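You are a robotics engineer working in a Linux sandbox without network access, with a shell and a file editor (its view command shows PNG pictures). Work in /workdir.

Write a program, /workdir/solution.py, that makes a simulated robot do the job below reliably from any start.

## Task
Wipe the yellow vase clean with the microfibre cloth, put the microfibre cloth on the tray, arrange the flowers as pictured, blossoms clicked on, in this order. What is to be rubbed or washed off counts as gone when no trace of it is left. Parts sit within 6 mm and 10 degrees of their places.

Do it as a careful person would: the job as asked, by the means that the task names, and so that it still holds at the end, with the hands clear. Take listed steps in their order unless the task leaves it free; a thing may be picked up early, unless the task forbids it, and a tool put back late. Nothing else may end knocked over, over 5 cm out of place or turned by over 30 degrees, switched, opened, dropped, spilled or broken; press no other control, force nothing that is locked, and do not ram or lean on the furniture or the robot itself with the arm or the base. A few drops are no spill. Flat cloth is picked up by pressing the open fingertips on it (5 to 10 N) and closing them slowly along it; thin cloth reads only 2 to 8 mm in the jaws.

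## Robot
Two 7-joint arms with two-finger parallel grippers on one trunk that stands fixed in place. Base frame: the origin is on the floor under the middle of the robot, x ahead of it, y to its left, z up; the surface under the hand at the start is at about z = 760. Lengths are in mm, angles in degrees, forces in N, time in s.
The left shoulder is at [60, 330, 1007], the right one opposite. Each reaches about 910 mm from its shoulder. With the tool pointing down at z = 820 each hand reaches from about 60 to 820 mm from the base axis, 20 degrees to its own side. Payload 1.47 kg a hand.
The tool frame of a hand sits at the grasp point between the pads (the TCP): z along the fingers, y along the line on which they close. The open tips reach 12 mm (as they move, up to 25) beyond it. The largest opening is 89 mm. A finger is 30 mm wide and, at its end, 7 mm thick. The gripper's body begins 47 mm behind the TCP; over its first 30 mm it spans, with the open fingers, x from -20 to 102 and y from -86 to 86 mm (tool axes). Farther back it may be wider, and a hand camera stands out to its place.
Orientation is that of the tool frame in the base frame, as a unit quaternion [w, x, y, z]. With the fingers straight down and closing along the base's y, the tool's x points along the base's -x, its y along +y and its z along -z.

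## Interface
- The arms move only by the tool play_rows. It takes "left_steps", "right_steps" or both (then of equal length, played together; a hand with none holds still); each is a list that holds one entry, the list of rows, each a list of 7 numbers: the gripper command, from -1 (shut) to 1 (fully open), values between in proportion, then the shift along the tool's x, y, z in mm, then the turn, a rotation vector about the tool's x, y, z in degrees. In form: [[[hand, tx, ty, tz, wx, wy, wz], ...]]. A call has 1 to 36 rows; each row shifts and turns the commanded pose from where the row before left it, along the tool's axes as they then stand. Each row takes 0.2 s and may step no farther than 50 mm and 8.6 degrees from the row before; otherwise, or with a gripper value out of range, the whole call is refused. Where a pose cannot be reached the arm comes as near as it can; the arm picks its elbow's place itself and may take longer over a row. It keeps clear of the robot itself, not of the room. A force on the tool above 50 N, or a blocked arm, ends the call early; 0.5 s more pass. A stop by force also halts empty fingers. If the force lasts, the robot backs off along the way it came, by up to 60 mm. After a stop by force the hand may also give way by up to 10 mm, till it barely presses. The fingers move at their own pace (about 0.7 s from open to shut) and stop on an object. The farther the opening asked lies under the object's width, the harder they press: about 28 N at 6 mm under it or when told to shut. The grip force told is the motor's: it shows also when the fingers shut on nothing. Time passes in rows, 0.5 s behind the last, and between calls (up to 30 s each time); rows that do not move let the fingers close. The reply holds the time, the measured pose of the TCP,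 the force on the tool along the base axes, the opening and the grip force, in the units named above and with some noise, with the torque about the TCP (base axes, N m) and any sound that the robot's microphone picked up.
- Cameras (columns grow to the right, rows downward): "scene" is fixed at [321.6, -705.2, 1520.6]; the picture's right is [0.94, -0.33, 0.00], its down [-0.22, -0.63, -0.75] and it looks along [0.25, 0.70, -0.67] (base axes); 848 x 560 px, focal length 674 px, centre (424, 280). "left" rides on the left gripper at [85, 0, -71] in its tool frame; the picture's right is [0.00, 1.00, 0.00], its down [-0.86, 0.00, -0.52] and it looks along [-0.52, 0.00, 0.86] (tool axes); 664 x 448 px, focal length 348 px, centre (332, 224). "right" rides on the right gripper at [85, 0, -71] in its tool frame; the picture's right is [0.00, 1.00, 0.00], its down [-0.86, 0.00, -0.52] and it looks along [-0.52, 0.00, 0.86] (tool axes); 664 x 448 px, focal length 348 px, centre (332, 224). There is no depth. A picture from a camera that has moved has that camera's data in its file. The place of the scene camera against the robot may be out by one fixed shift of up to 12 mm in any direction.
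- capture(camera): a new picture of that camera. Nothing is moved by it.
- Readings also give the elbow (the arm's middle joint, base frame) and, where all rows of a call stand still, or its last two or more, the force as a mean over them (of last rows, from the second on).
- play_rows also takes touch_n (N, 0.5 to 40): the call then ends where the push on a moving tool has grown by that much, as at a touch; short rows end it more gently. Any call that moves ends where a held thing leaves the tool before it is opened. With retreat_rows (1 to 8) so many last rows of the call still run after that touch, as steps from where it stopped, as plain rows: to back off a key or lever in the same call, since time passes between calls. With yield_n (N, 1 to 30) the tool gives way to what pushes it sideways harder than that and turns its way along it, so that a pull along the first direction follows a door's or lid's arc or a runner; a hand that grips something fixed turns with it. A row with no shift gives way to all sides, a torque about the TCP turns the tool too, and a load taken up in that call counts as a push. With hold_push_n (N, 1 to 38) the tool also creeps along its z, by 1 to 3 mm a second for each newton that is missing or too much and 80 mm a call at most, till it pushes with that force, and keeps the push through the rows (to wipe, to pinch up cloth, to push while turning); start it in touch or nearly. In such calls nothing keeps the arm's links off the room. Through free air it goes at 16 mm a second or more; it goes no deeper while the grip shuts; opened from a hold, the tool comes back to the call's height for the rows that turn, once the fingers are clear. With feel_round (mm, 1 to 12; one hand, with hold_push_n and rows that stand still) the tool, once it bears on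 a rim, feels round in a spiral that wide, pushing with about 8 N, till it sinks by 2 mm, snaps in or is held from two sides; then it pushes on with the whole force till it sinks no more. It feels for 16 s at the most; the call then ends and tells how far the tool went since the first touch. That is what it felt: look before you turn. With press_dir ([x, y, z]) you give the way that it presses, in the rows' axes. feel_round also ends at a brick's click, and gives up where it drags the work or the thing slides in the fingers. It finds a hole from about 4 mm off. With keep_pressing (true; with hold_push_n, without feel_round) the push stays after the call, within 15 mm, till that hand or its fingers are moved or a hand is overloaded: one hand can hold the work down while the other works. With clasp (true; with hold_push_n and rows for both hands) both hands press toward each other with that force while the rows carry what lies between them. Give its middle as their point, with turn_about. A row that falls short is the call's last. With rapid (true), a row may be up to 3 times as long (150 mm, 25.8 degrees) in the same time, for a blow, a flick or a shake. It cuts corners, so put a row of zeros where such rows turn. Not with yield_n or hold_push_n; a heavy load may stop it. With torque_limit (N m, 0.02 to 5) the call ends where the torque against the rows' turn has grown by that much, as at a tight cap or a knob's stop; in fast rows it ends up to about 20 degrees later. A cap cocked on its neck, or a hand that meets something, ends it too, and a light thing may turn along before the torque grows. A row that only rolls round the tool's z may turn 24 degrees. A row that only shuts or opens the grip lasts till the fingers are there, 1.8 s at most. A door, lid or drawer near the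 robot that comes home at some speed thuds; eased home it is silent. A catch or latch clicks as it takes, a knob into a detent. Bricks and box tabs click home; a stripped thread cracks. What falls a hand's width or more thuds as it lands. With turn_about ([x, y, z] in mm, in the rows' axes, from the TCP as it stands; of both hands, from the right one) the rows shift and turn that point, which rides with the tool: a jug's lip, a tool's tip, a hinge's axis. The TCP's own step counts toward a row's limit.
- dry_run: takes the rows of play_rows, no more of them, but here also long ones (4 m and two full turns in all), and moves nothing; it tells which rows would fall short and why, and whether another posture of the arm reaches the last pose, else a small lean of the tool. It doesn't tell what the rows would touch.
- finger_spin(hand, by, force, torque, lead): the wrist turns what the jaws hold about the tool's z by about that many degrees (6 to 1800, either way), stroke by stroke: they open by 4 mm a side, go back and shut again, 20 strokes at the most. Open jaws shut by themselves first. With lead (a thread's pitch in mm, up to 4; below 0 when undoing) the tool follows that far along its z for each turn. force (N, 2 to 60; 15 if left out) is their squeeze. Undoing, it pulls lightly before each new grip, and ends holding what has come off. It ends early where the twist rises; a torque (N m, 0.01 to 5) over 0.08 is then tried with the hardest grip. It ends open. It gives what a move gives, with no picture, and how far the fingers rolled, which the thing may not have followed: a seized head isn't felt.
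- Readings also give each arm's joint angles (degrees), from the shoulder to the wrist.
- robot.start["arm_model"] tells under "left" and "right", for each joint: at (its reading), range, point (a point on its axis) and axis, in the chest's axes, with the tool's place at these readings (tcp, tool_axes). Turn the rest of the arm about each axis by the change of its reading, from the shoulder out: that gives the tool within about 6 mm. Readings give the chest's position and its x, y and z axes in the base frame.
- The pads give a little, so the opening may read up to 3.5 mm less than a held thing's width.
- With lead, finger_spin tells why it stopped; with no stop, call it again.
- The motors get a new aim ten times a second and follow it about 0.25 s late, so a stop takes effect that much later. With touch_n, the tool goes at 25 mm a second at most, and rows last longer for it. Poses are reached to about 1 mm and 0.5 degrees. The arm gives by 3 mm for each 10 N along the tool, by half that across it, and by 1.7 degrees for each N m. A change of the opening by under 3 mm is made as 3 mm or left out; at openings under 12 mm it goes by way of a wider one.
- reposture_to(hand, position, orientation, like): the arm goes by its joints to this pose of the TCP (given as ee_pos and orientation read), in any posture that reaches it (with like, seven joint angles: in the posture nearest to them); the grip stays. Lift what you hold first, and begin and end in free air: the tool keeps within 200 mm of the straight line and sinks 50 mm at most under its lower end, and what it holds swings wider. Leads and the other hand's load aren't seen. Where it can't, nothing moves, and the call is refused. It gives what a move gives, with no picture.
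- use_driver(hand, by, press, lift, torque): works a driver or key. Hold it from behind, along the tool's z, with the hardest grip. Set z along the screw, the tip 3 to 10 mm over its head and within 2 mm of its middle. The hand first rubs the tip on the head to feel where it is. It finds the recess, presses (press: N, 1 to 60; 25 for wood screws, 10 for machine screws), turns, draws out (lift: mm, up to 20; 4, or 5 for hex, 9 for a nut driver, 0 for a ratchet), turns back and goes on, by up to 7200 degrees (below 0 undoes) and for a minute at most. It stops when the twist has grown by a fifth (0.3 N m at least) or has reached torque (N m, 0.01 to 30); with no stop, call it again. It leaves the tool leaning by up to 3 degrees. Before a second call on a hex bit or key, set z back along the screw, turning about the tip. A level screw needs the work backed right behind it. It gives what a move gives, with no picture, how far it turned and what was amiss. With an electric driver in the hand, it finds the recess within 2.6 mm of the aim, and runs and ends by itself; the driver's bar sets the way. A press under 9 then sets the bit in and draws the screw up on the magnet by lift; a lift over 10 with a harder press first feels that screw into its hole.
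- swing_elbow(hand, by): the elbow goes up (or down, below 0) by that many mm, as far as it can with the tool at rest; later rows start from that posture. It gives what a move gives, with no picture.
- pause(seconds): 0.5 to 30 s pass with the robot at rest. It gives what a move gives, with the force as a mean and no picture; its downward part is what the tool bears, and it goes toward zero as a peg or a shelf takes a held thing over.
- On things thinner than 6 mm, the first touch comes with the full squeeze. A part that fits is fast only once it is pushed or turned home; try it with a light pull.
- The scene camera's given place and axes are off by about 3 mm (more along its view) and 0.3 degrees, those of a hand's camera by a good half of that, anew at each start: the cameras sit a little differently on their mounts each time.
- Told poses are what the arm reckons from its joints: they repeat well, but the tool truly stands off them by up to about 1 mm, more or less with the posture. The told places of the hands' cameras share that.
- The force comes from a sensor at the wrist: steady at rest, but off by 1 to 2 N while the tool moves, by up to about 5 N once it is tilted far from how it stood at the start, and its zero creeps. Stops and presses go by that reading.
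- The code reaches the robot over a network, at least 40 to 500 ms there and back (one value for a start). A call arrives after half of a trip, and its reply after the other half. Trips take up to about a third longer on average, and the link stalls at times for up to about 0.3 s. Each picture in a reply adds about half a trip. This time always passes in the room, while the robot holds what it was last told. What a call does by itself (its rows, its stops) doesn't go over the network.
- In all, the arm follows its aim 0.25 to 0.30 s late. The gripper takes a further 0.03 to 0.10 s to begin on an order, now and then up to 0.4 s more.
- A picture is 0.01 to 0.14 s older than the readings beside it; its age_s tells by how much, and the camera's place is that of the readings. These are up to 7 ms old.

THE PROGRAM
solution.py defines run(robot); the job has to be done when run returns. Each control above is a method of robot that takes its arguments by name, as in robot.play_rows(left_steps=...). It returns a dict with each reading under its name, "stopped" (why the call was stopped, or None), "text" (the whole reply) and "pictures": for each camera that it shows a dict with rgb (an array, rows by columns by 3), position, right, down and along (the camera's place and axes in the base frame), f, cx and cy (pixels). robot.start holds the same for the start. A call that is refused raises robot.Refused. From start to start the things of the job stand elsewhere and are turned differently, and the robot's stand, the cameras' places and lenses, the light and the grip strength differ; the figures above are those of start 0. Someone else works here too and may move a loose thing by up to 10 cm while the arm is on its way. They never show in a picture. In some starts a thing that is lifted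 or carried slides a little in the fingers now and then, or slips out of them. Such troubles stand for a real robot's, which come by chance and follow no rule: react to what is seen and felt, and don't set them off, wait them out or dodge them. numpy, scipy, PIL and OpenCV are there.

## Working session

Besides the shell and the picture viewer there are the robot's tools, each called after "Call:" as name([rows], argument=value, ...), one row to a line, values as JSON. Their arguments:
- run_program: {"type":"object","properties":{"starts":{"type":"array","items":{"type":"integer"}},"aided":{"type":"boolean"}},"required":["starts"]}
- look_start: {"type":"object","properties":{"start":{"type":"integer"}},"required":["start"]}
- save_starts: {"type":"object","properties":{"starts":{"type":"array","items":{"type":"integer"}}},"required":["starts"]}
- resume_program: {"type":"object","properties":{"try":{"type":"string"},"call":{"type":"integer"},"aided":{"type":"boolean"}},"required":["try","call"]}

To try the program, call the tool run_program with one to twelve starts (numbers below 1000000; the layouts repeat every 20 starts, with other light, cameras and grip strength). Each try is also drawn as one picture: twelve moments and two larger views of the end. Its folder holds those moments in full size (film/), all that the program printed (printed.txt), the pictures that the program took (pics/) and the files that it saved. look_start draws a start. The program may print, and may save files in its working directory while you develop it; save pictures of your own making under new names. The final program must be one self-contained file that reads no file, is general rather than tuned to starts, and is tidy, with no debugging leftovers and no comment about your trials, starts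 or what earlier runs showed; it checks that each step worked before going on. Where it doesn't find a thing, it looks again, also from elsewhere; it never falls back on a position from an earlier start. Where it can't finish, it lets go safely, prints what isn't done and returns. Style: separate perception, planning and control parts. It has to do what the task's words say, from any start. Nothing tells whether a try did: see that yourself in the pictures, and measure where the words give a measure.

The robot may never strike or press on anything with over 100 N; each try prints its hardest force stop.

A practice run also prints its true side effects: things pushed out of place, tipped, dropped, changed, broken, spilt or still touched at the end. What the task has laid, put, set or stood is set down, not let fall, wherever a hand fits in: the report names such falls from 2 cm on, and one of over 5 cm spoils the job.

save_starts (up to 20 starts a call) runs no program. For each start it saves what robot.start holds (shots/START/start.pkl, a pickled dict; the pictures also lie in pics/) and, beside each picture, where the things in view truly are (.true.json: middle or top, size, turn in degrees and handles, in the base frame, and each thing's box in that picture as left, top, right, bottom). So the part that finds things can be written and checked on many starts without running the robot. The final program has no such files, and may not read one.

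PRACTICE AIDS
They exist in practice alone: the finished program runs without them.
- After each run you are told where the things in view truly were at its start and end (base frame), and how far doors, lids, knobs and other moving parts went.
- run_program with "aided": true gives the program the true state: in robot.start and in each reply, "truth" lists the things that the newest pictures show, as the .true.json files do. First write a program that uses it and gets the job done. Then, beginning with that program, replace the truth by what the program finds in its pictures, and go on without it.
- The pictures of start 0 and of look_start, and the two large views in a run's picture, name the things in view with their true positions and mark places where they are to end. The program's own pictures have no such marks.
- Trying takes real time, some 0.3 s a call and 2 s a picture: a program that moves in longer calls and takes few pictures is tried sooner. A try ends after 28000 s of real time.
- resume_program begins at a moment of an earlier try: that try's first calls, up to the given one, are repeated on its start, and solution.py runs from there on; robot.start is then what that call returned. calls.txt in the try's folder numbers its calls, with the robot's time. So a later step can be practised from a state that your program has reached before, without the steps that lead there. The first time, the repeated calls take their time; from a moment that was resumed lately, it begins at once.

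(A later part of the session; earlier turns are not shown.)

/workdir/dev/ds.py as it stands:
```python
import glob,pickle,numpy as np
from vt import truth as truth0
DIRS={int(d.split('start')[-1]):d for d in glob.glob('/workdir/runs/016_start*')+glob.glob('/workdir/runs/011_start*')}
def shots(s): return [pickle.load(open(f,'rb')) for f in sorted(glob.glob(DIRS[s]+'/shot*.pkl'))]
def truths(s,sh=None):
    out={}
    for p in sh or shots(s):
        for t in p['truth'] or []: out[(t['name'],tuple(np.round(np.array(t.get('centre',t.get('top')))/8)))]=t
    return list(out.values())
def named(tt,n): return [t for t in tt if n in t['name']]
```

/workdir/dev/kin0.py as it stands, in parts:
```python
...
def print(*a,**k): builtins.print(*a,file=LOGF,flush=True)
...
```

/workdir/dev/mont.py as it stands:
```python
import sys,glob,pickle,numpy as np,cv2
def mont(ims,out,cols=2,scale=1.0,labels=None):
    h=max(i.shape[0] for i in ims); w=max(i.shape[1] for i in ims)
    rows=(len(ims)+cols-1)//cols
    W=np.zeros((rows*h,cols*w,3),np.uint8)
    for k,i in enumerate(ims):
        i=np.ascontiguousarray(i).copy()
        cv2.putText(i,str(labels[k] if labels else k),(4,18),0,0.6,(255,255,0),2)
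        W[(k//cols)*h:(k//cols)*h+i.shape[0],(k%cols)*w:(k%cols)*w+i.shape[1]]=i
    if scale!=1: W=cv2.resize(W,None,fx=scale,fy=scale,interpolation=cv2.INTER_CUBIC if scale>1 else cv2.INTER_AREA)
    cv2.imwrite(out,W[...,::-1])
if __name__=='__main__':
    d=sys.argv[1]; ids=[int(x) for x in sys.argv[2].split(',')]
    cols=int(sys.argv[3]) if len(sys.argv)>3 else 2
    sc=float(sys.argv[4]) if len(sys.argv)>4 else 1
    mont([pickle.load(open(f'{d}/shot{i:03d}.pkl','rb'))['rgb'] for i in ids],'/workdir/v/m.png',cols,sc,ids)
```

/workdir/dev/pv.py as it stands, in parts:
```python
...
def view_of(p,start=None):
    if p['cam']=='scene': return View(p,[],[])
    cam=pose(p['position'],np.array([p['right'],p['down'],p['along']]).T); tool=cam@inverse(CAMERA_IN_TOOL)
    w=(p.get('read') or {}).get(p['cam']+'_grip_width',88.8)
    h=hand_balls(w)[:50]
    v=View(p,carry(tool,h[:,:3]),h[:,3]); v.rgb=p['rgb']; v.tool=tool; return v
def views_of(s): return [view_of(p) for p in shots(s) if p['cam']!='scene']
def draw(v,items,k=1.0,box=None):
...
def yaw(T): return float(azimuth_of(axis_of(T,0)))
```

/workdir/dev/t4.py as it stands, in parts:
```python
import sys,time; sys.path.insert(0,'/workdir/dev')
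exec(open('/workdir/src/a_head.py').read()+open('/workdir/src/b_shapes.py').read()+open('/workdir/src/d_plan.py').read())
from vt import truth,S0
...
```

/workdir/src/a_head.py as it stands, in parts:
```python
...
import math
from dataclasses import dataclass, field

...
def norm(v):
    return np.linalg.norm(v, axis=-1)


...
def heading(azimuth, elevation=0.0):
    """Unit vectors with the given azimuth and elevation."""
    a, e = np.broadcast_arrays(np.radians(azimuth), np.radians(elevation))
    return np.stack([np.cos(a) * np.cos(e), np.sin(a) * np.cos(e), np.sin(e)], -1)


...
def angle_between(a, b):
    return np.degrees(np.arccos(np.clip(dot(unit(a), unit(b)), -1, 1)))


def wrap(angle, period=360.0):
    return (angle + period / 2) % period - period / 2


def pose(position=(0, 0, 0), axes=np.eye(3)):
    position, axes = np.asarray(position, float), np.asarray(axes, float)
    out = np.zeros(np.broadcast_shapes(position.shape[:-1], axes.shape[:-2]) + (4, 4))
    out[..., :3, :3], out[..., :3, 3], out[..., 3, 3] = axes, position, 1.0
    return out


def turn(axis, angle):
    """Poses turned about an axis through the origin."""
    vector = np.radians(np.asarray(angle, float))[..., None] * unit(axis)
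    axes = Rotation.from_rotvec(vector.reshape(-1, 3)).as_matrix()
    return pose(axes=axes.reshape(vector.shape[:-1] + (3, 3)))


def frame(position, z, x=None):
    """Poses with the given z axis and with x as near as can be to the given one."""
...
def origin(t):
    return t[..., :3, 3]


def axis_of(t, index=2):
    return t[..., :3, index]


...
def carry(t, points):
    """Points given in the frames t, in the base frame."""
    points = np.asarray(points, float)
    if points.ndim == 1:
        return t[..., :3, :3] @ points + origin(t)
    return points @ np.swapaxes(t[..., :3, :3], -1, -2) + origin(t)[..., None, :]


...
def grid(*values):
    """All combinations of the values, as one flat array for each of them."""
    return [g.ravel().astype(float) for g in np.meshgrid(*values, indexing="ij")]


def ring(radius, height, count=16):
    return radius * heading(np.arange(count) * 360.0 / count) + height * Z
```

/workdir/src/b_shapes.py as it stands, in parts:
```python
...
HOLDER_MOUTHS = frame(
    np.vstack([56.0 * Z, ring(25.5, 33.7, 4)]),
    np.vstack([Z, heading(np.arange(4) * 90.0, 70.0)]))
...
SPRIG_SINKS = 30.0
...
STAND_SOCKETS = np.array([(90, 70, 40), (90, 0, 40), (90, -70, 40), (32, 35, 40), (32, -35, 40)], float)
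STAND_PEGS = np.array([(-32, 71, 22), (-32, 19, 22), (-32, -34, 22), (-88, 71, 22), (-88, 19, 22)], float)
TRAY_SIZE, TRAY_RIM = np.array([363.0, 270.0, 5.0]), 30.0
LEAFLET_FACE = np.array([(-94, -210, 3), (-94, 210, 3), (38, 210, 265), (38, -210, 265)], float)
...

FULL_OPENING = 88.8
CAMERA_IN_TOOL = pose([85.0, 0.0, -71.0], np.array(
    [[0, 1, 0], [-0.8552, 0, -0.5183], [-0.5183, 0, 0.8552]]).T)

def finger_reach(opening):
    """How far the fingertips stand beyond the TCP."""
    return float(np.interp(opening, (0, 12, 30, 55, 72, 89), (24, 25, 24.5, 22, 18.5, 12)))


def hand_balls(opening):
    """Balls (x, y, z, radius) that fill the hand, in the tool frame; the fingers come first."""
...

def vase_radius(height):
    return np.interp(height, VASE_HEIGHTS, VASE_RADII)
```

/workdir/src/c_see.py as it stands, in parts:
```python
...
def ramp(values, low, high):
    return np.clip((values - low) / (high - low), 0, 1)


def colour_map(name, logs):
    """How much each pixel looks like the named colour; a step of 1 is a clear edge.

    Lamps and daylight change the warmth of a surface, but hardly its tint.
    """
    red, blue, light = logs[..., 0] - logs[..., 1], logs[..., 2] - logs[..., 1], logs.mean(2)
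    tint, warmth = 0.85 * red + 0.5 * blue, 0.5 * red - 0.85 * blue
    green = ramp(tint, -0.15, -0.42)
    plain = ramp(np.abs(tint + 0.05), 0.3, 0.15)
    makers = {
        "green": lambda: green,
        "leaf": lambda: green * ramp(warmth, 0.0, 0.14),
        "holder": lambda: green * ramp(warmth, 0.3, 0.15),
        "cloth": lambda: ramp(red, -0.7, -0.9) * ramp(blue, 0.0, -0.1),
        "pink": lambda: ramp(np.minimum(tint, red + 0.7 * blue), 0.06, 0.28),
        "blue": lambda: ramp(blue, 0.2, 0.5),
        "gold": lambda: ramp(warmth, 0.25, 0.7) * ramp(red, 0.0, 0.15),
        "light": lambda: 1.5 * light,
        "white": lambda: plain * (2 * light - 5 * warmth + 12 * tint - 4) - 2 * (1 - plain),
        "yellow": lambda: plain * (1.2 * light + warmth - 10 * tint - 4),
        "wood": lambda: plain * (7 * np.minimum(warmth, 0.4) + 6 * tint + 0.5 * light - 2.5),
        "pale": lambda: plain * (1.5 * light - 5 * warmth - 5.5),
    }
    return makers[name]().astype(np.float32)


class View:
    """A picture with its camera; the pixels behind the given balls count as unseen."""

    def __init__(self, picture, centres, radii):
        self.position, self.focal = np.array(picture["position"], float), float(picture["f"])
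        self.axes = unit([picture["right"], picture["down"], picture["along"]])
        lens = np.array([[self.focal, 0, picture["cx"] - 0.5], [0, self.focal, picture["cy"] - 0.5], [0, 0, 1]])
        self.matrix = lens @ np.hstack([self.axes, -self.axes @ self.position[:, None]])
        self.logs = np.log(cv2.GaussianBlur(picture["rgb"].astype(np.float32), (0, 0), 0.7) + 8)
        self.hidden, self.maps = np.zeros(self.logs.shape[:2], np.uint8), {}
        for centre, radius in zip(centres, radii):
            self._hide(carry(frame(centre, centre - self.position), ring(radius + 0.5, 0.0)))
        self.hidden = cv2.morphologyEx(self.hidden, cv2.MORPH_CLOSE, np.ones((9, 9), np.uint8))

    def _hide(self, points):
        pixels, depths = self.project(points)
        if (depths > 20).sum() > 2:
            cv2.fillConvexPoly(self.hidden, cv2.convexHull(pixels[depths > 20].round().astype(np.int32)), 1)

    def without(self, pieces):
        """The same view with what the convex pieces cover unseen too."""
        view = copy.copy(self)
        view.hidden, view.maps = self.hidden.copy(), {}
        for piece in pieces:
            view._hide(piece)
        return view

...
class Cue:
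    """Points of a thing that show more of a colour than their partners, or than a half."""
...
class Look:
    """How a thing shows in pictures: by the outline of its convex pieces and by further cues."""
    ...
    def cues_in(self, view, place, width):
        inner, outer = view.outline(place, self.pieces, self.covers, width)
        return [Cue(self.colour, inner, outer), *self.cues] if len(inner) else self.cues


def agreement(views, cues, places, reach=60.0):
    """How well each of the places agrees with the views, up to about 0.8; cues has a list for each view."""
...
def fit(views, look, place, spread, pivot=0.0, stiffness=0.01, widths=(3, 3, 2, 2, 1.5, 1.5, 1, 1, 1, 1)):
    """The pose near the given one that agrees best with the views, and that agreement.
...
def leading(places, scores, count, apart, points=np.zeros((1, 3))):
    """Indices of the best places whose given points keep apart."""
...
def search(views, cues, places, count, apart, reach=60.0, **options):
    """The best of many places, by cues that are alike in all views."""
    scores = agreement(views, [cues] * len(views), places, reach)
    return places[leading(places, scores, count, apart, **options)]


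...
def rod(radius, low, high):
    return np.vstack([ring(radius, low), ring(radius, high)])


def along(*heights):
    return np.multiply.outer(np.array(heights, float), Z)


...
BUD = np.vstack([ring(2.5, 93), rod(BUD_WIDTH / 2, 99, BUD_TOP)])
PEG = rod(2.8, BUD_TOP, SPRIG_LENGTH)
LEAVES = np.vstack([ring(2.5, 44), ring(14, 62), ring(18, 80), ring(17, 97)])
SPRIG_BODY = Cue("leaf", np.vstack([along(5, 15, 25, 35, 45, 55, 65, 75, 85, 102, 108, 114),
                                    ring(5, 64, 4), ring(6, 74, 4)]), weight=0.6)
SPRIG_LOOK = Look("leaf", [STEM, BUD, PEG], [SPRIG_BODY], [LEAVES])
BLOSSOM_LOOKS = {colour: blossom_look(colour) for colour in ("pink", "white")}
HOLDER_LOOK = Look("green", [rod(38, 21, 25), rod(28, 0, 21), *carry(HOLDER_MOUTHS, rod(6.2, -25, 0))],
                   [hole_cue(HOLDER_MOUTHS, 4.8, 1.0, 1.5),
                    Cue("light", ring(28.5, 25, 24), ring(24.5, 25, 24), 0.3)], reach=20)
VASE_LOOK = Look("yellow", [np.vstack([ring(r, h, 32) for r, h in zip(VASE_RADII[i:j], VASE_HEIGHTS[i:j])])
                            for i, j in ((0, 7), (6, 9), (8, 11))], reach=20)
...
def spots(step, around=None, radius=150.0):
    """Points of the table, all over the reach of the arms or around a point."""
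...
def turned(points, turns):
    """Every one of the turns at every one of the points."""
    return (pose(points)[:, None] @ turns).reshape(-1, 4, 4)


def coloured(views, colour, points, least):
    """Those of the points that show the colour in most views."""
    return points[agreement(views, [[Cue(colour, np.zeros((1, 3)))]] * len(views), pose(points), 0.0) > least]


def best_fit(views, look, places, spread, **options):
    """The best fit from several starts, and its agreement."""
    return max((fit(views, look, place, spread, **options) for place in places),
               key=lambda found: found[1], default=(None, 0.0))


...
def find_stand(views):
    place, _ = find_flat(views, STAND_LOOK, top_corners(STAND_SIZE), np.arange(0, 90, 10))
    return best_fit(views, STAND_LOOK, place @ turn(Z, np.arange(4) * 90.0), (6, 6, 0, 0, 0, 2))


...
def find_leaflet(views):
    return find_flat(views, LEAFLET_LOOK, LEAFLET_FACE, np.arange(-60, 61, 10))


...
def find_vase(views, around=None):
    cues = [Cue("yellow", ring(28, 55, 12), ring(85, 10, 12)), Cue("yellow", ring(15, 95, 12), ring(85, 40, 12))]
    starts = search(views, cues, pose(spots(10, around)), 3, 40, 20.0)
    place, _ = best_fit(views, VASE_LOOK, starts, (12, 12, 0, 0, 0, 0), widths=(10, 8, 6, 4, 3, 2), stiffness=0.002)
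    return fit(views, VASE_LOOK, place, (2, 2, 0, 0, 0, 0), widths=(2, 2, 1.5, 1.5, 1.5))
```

View /workdir/v/m.png

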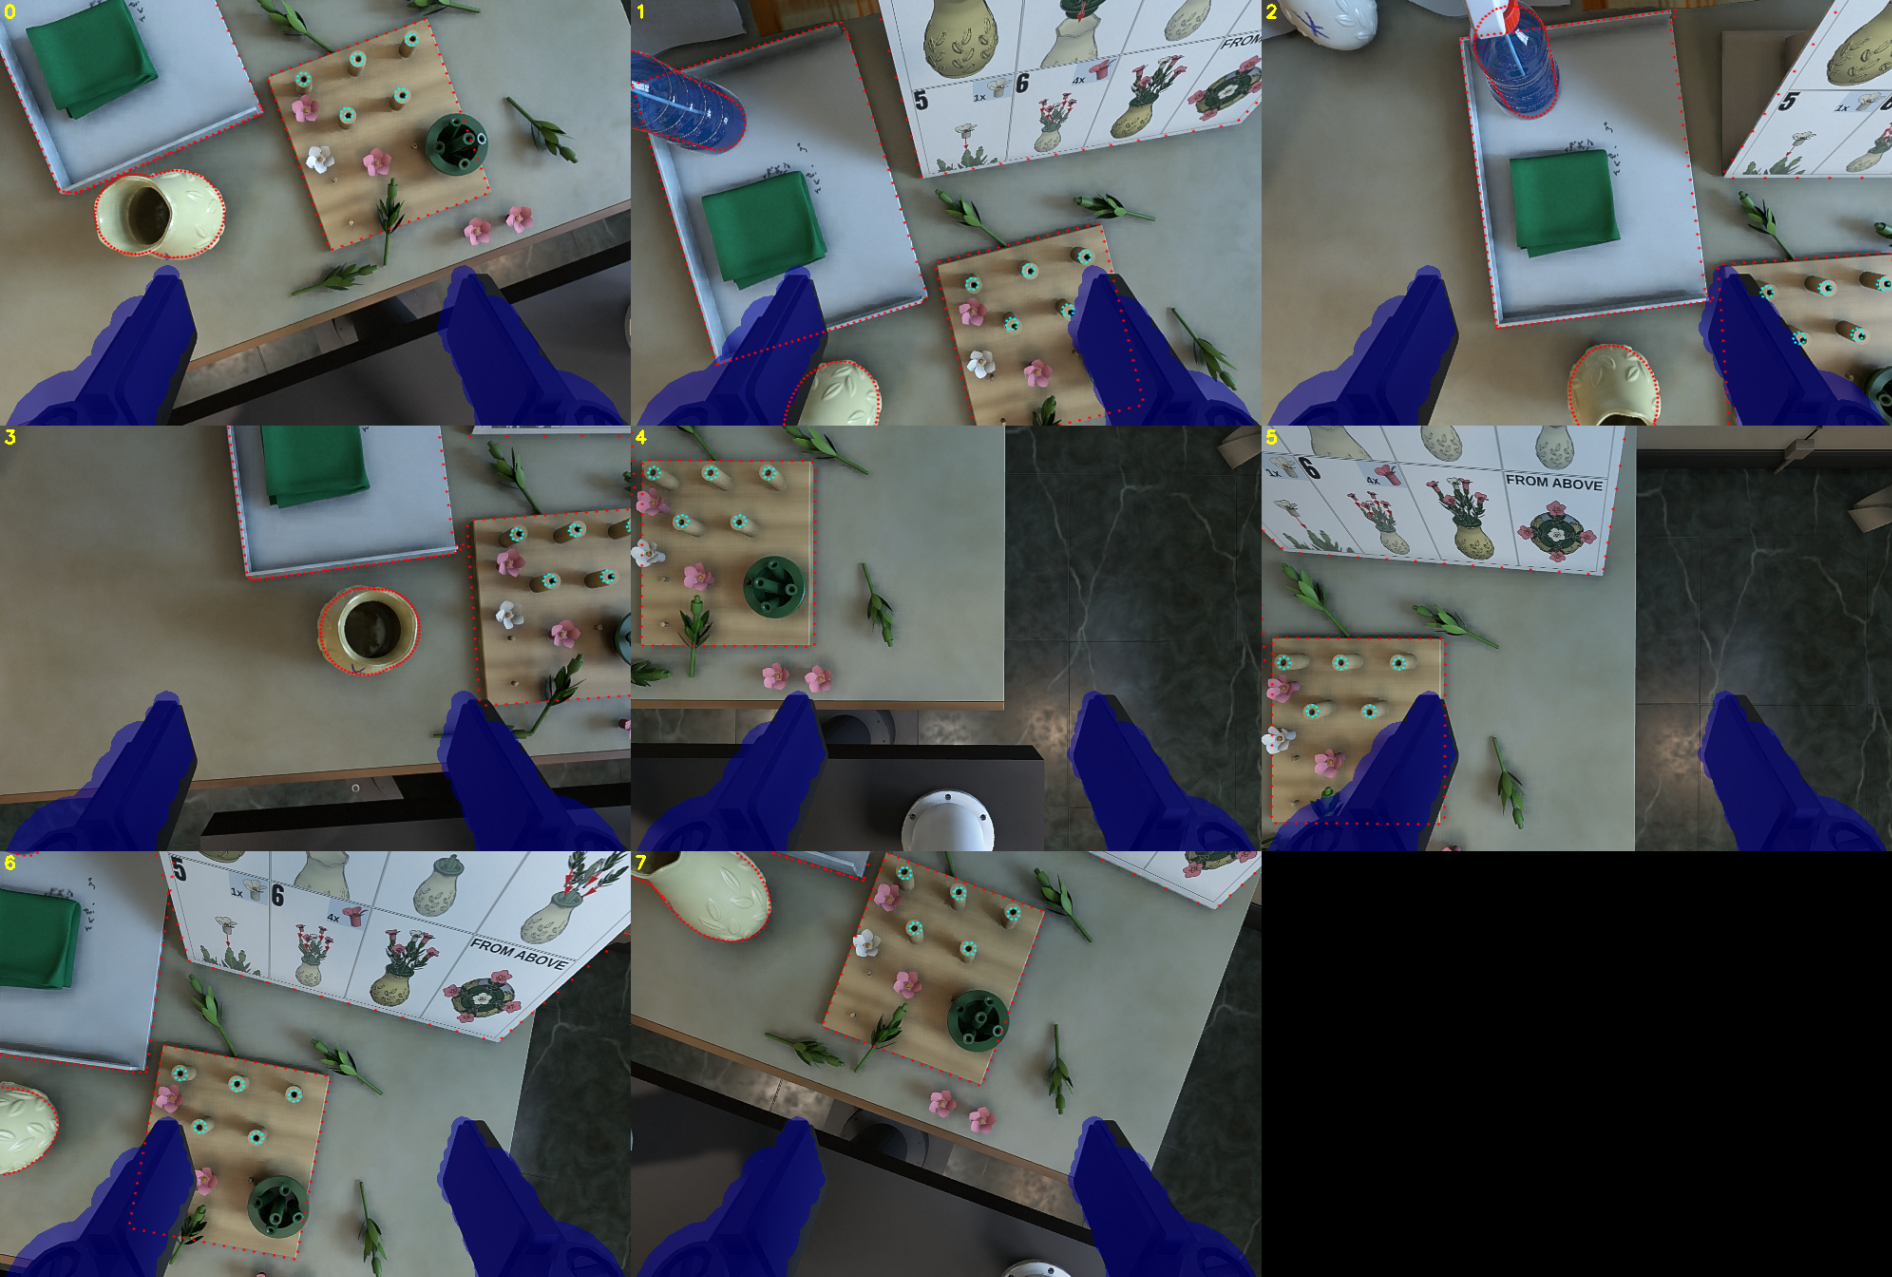

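```bash
cd /workdir/src; python3 - <<'E'
s=open('c_see.py').read()
s=s.replace('''    """A picture with its camera; the pixels behind the given balls count as unseen."""

    def __init__(self, picture, centres, radii):''','''    """A picture with its camera; what the given convex pieces cover counts as unseen."""

    def __init__(self, picture, pieces):''')
s=s.replace('''        for centre, radius in zip(centres, radii):
            self._hide(carry(frame(centre, centre - self.position), ring(radius + 0.5, 0.0)))
        self.hidden = cv2.morphologyEx(self.hidden, cv2.MORPH_CLOSE, np.ones((9, 9), np.uint8))
''','''        for piece in pieces:
            self._hide(piece)
''')
s=s.replace('''    green = ramp(tint, -0.15, -0.42)
    plain = ramp(np.abs(tint + 0.05), 0.3, 0.15)
''','''    green = ramp(tint, -0.15, -0.42)
    plain = ramp(np.abs(tint + 0.05), 0.3, 0.15) * ramp(light, 3.7, 4.2)

    def above_usual(values):
        usual = np.median(values[::4, ::4][plain[::4, ::4] > 0.5 * plain.max()])
        return plain * np.maximum(values - usual + 0.7, 0)

''')
a=s.index('        "white": lambda'); b=s.index('    }\n')
s=s[:a]+'''        "white": lambda: above_usual(2 * light - 5 * warmth + 12 * tint),
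        "yellow": lambda: above_usual(1.5 * light + 2 * warmth - 12 * tint),
        "wood": lambda: above_usual(7 * np.minimum(warmth, 0.4) + 6 * tint + 0.5 * light),
        "pale": lambda: above_usual(1.5 * light - 5 * warmth),
'''+s[b:]
s=s.replace('''    starts = search(views, cues, pose(spots(10, around)), 3, 40, 20.0)''','''    starts = search(views, cues, pose(spots(10, around)), 5, 40, 20.0)''')
s+='''

def find_holder(views, around=None, heights=(0, 12)):
    """The holder, upright or leaning, with its underside at about one of the heights over the table."""
    points = np.vstack([coloured(views, "green", spots(5, around) + (h + 25) * Z, 0.0) for h in heights]) - 25 * Z
    cues = [Cue("holder", ring(32, 25), ring(46, 20))]
    starts = search(views, cues, pose(points), 2, 30, 0.0) if len(points) else []
    rough = replace(HOLDER_LOOK, cues=[])
    place, _ = best_fit(views, rough, starts, (5, 5, 6, 12, 12, 0), pivot=25, widths=(5, 4, 3, 3, 2, 2))
    if place is None:
        return None, 0.0
    leans = turn(heading(np.arange(0, 360, 45)), 15)
    variants = place @ pose(25 * Z) @ turned(np.zeros((1, 3)), np.vstack([[np.eye(4)], leans]))[:, None] \\
        @ turn(Z, np.arange(0, 90, 10)) @ pose(-25 * Z)
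    starts = search(views, HOLDER_LOOK.cues, variants.reshape(-1, 4, 4), 4, 6, points=origin(HOLDER_MOUTHS))
    return best_fit(views, HOLDER_LOOK, starts, (2, 2, 3, 7, 7, 6), pivot=25)


def distinct(found, apart, points, least):
    """The fits that agree well enough and are not just the same thing again, the best first."""
    found = [(place, score) for place, score in found if score > least]
    if not found:
        return []
    places, scores = (np.array(v) for v in zip(*found))
    return [found[i] for i in leading(places, scores, len(found), apart, points)]


def find_sprigs(views, stand, count, around=None):
    """Up to so many sprigs that lie about or stand in the stand's sockets."""
    points = np.vstack([coloured(views, "leaf", spots(4, around) + h * Z, 0.15) for h in (14, 26)])
    lying = frame(np.zeros(3), heading(np.arange(0, 360, 10), 10)) @ pose(-65 * Z)
    line = along(5, 15, 25, 35, 104, 112)
    cues = [SPRIG_BODY, Cue("leaf", np.vstack([line, line]), np.vstack([line + 10 * Y, line - 10 * Y]))]
    marks = along(0, 60, 118)
    starts = search(views, cues, turned(points, lying), 2 * count + 3, 12, points=marks) if len(points) else []
    found = [fit(views, SPRIG_LOOK, place, (5, 3, 4, 5, 7, 0), pivot=60) for place in starts]
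    for socket in carry(stand, STAND_SOCKETS):
        place = pose(socket - SOCKET_DEPTH * Z)
        if agreement(views, [[UPRIGHT_BODY]] * len(views), place[None])[0] > 0.15:
            place, _ = fit(views, UPRIGHT_LOOK, place, (1.5, 1.5, 1.5, 3, 3, 0), pivot=15)
            found.append((place, float(agreement(views, [[UPRIGHT_BODY]] * len(views), place[None])[0])))
    return distinct(found, 14, marks, 0.25)[:count]


def resting_blossoms(middle):
    """The ways in which a blossom can stand or lie with its petals at a point."""
    upright = turn(Z, np.arange(0, 72, 12)) @ pose(-17 * Z)
    tipped = frame(np.zeros(3), heading(np.arange(0, 360, 20), 21), Z) @ pose(-14 * Z)
    return pose(middle) @ upright, pose(middle - 7 * Z) @ tipped


def find_blossoms(views, colour, count, around=None):
    """Up to so many blossoms of that colour."""
    look = BLOSSOM_LOOKS[colour]
    points = np.vstack([coloured(views, colour, spots(4, around) + h * Z, 0.1) for h in (17, 29)])
    cues = [Cue(colour, np.vstack([ring(6, 0, 8), ring(11, 2, 8)]), ring(24, -4)),
            Cue("gold", ring(1.2, 1.5, 8), ring(6.5, 1, 8), 0.5)]
    found = []
    for middle in origin(search(views, cues, pose(points), count + 4, 20, 0.0)) if len(points) else []:
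        for places in resting_blossoms(middle):
            scores = [agreement(views, [look.cues_in(view, place, 3) for view in views], place[None])[0]
                      for place in places]
            found.append(fit(views, look, places[np.argmax(scores)], (3, 3, 3, 8, 8, 10), pivot=15))
    return distinct(found, 16, along(17), 0.2)[:count]
'''
s=s.replace('''BLOSSOM_LOOKS =''','''UPRIGHT_BODY = Cue("leaf", along(35, 45, 55, 65, 75, 85, 100, 106, 112))
UPRIGHT_LOOK = Look("leaf", [rod(2.25, SPRIG_SINKS, 52), BUD, PEG], [UPRIGHT_BODY], [LEAVES])
BLOSSOM_LOOKS =''')
open('c_see.py','w').write(s)
s=open('a_head.py').read().replace('dataclass, field','dataclass, field, replace'); open('a_head.py','w').write(s)
s=open('b_shapes.py').read()
s=s.replace('TRAY_SIZE, TRAY_RIM','SOCKET_DEPTH = 28.0\nTRAY_SIZE, TRAY_RIM')
s=s.replace('''def vase_radius''','''def ball_pieces(balls):
    """Convex pieces around balls, given as rows of a centre and a radius."""
    corners = 1.08 * np.vstack([ring(1.0, 0.0, 8), ring(0.7, 0.7, 6), ring(0.7, -0.7, 6), Z, -Z])
    return [ball[:3] + ball[3] * corners for ball in balls]


def finger_pieces(opening):
    """Convex pieces that cover the fingers as the hand's camera sees them, in the tool frame."""
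    half, tip = opening / 2, finger_reach(opening)
    hinge, _, knuckle = ball_pieces(hand_balls(opening)[FINGER_BALLS - 3:FINGER_BALLS])
    pieces = [np.stack(grid((-15.5, 15.5), (half - 0.7, half + thick), (tip - start, tip - end)), 1)
              for thick, start, end in ((7.5, -0.5, 15), (13.5, 12, 50))]
    pieces.append(np.vstack([hinge, knuckle]))
    return pieces + [piece * (1, -1, 1) for piece in pieces]


def vase_radius''')
s=s.replace('FULL_OPENING = 88.8\n','FULL_OPENING = 88.8\nFINGER_BALLS = 23\n')
open('b_shapes.py','w').write(s)
s=open('../dev/pv.py').read()
s=s.replace("View(p,[],[])","View(p,[])").replace("""    h=hand_balls(w)[:50]
    v=View(p,carry(tool,h[:,:3]),h[:,3])""","    v=View(p,[carry(tool,q) for q in finger_pieces(w)])")
open('../dev/pv.py','w').write(s)
E
cat > ../dev/p2.py <<'E'
from pv import *
np.set_printoptions(suppress=True,precision=1)
def match(tt,n,found,mid):
    T=named(tt,n); out=[]
    for P,sc in found:
        c=carry(P,mid*Z); t=min(T,key=lambda t:norm(c-t['centre'])); e=c-t['centre']
        out.append('%.2f/%.0f,%.0f/%d%s'%(sc,norm(e[:2]),e[2],angle_between(axis_of(P),Z)-t['tilt'],'!!' if norm(e)>12 else ''))
    return ' '.join(out)
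for s in ([int(a) for a in sys.argv[1:]] or sorted(DIRS)):
    V=views_of(s); tt=truths(s); t0=time.time()
    stand,leaf,(vase,vs)=find_stand(V)[0],find_leaflet(V)[0],find_vase(V)
    ve=(origin(vase)-named(tt,'yellow')[0]['centre'])[:2]
    W=[v.without([carry(leaf,LEAFLET_FACE)]+[carry(vase,p) for p in VASE_LOOK.pieces]) for v in V]
    for w,v in zip(W,V): w.rgb=v.rgb
    t1=time.time(); H=find_holder(W); t2=time.time(); S=find_sprigs(W,stand,7); t3=time.time(); P=find_blossoms(W,'pink',6); t4=time.time(); Wh=find_blossoms(W,'white',3); t5=time.time()
    print(s,'vase',ve,'%.2f'%vs,'holder',match(tt,'holder',[H],28),'%.0f'%wrap(yaw(H[0])-named(tt,'holder')[0]['yaw'],90),'t',np.diff([t0,t1,t2,t3,t4,t5]))
    print('   S',match(tt,'sprig',S,59)); print('   P',match(tt,'pink',P,11.5),'  W',match(tt,'white b',Wh,11.5),flush=True)
items=[(HOLDER_LOOK,H[0])]+[(SPRIG_LOOK,p) for p,_ in S]+[(BLOSSOM_LOOKS['pink'],p,(0,0,255)) for p,_ in P+Wh]
mont([draw(v,items) for v in W],'/workdir/v/m.png',3,0.95)
E
cd ../dev; python3 p2.py
```

```text
1 vase [-1.4 -2.1] 0.37 holder 0.53/1,3/0 -0 t [1.2 0.7 1.  3.  1.8]
   S 0.56/3,5/1 0.50/3,3/0 0.47/2,5/0 0.41/14,9/0!! 0.38/9,-1/21 0.30/21,-2/-36!! 0.29/24,14/-1!!
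   P 0.52/1,3/1 0.40/1,4/2 0.40/3,3/3 0.29/2,2/-2 0.27/567,4/-60!! 0.23/549,18/-54!!   W 0.47/1,4/0 0.29/520,-10/12!! 0.29/544,2/8!!
2 vase [-1.5 -1.6] 0.38 holder 0.62/1,-1/1 -0 t [0.9 0.6 1.2 2.6 1.7]
   S 0.65/1,-3/0 0.60/3,0/0 0.57/2,2/0 0.39/26,1/5!! 0.35/16,-5/9!! 0.33/48,-1/2!! 0.31/6,-5/-40
   P 0.52/1,-2/5 0.46/4,1/0 0.39/3,-0/1 0.37/4,0/0 0.26/609,2/5!! 0.24/626,-10/5!!   W 0.47/765,6/-52!! 0.43/459,16/4!! 0.35/0,2/-3
3 vase [-1.7  0.1] 0.37 holder 0.74/1,1/1 1 t [0.9 0.6 1.1 2.4 1.5]
   S 0.69/3,-0/-2 0.66/1,-0/0 0.61/2,-0/2 0.58/1,0/0 0.35/13,7/13!! 0.32/8,-2/-14 0.32/29,1/4!!
   P 0.52/1,0/1 0.46/3,1/4 0.32/1,-0/-1 0.24/9,-3/5 0.21/552,-15/60!!   W 0.38/479,1/-3!! 0.34/462,13/1!! 0.33/494,11/1!!
20 vase [-1.4  1.3] 0.36 holder 0.68/2,-2/0 -0 t [1.1 0.7 1.1 2.5 1.8]
   S 0.68/3,-1/0 0.66/3,-3/0 0.63/3,-3/-1 0.60/3,-4/0 0.57/4,-1/0 0.40/19,2/-1!! 0.36/27,3/0!!
   P 0.54/3,-2/3 0.51/5,-2/3 0.44/1,-4/0 0.41/1,3/2   W 0.45/721,2/67!! 0.41/4,-2/2 0.33/443,11/65!!
24 vase [-0.1 -1. ] 0.42 holder 0.68/1,-2/1 -0 t [1.  0.4 0.9 2.9 1.7]
   S 0.54/2,3/1 0.54/1,-1/-1 0.53/2,-2/-1 0.52/2,0/-2 0.49/749,-13/-5!! 0.48/740,-1/-6!! 0.34/10,-14/-40!!
   P 0.54/1,-2/3 0.48/3,-1/6 0.44/1,-0/0 0.35/4,2/6 0.21/485,-1/67!!   W 0.45/523,-0/72!! 0.45/7,13/7!! 0.34/543,1/2!!
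25 vase [-4.2 -1.8] 0.41 holder 0.57/1,0/2 1 t [1.  0.7 1.2 3.  1.7]
   S 0.65/4,-1/-2 0.61/1,1/0 0.45/20,1/-2!! 0.39/2,-5/-2 0.32/33,10/-8!! 0.31/7,1/-6
   P 0.41/3,-0/3 0.41/3,0/5 0.40/1,-1/3 0.40/2,0/0   W 0.46/2,1/1 0.27/575,2/4!! 0.24/593,-14/66!!
26 vase [ 0.1 -0.3] 0.39 holder 0.57/1,2/-1 -2 t [1.  0.7 1.1 3.2 1.8]
   S 0.70/4,-3/0 0.58/2,-1/0 0.58/2,3/0 0.46/0,-2/0 0.36/16,-0/-34!! 0.32/31,2/-27!! 0.29/47,-9/-32!!
   P 0.55/5,-0/2 0.47/1,1/0 0.46/3,0/4 0.42/2,4/5   W 0.48/3,3/2 0.26/566,10/63!! 0.23/596,12/6!!
29 vase [-0.4 -1.5] 0.36 holder 0.46/4,-2/4 -2 t [0.9 0.5 1.  2.8 1.6]
   S 0.66/4,-2/0 0.51/5,2/0 0.49/4,-2/1 0.38/19,0/13!! 0.37/35,2/3!! 0.36/3,-1/0 0.32/36,5/4!!
   P 0.33/5,-3/3 0.33/4,1/1 0.32/4,1/2 0.31/4,-2/4 0.22/585,-1/3!!   W 0.38/326,2/-63!! 0.29/866,5/-62!! 0.23/917,1/-59!!
30 vase [-1.4 -2.3] 0.39 holder 0.57/1,1/0 0 t [1.  0.7 1.3 2.9 1.7]
   S 0.70/1,6/0 0.67/0,5/-1 0.65/2,3/1 0.64/4,-2/0 0.44/19,-1/-2!! 0.41/2,0/0 0.40/16,-5/12!!
   P 0.50/3,6/0 0.49/3,5/1 0.45/2,2/3 0.33/3,0/2   W 0.52/3,9/4 0.32/574,-2/66!! 0.28/481,3/2!!
31 vase [-2.  -3.2] 0.41 holder 0.70/1,2/0 1 t [1.  0.7 1.  2.6 1.8]
   S 0.67/3,1/0 0.64/3,3/0 0.62/2,3/0 0.53/2,4/0 0.52/24,1/3!! 0.47/47,4/12!! 0.40/20,8/-7!!
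   P 0.51/1,1/7 0.49/4,1/4 0.48/2,2/0 0.42/3,1/1   W 0.48/4,6/4 0.31/635,10/73!! 0.30/493,14/6!!
32 vase [-0.9  2.6] 0.33 holder 0.71/2,4/1 -0 t [1.  0.5 0.9 2.7 1.8]
   S 0.72/3,1/0 0.69/1,2/0 0.65/1,0/-2 0.63/0,-0/-1 0.62/3,1/0 0.48/22,9/-2!! 0.47/17,-4/0!!
   P 0.60/4,4/2 0.52/2,1/2 0.52/1,2/0 0.33/4,1/-5   W 0.53/1,5/1 0.23/197,13/1!! 0.23/221,12/11!!
33 vase [-2.7 -2. ] 0.35 holder 0.62/1,2/0 -0 t [1.  0.7 1.2 2.7 1.7]
   S 0.71/2,3/0 0.68/2,2/0 0.66/1,1/-1 0.62/2,3/0 0.58/1,1/-2 0.41/13,3/7!! 0.37/26,3/4!!
   P 0.54/1,1/1 0.51/1,1/2 0.48/1,4/4 0.47/2,1/3   W 0.61/4,2/1 0.25/486,-0/0!! 0.25/499,10/69!!
34 vase [-0.2 -3.5] 0.47 holder 0.56/1,-1/1 0 t [0.9 0.6 1.1 2.6 1.6]
   S 0.59/1,3/-1 0.53/7,0/-4 0.53/2,2/1 0.52/2,5/0 0.42/1,6/0 0.37/17,5/15!! 0.30/14,9/14!!
   P 0.43/1,9/4 0.43/2,2/2 0.40/4,3/1 0.36/4,8/3 0.27/572,12/67!! 0.22/587,-3/69!!   W 0.59/0,3/3 0.29/669,2/9!! 0.26/624,13/5!!
35 vase [ 1.5 -0.4] 0.39 holder 0.69/2,3/1 0 t [1.  0.4 1.  2.4 1.6]
   S 0.70/2,1/0 0.66/1,3/-1 0.63/1,3/0 0.62/1,3/-1 0.52/762,-7/-1!! 0.45/35,1/5!! 0.39/26,11/-4!!
   P 0.55/0,0/5 0.53/2,-0/5 0.42/4,10/5 0.34/3,8/5 0.20/13,-3/74!!   W 0.55/1,2/6 0.37/581,4/0!! 0.32/707,11/76!!
39 vase [-1.4 -5.6] 0.49 holder 0.64/2,4/0 -0 t [0.9 0.8 1.1 2.7 1.8]
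   S 0.67/2,2/0 0.65/3,3/-1 0.64/3,4/0 0.60/4,13/7!! 0.60/1,3/0 0.35/22,12/-6!! 0.33/28,10/-2!!
   P 0.51/1,3/1 0.49/4,2/2 0.48/1,8/3 0.46/1,3/2   W 0.56/4,3/0 0.44/446,-14/70!! 0.40/413,-15/65!!
```

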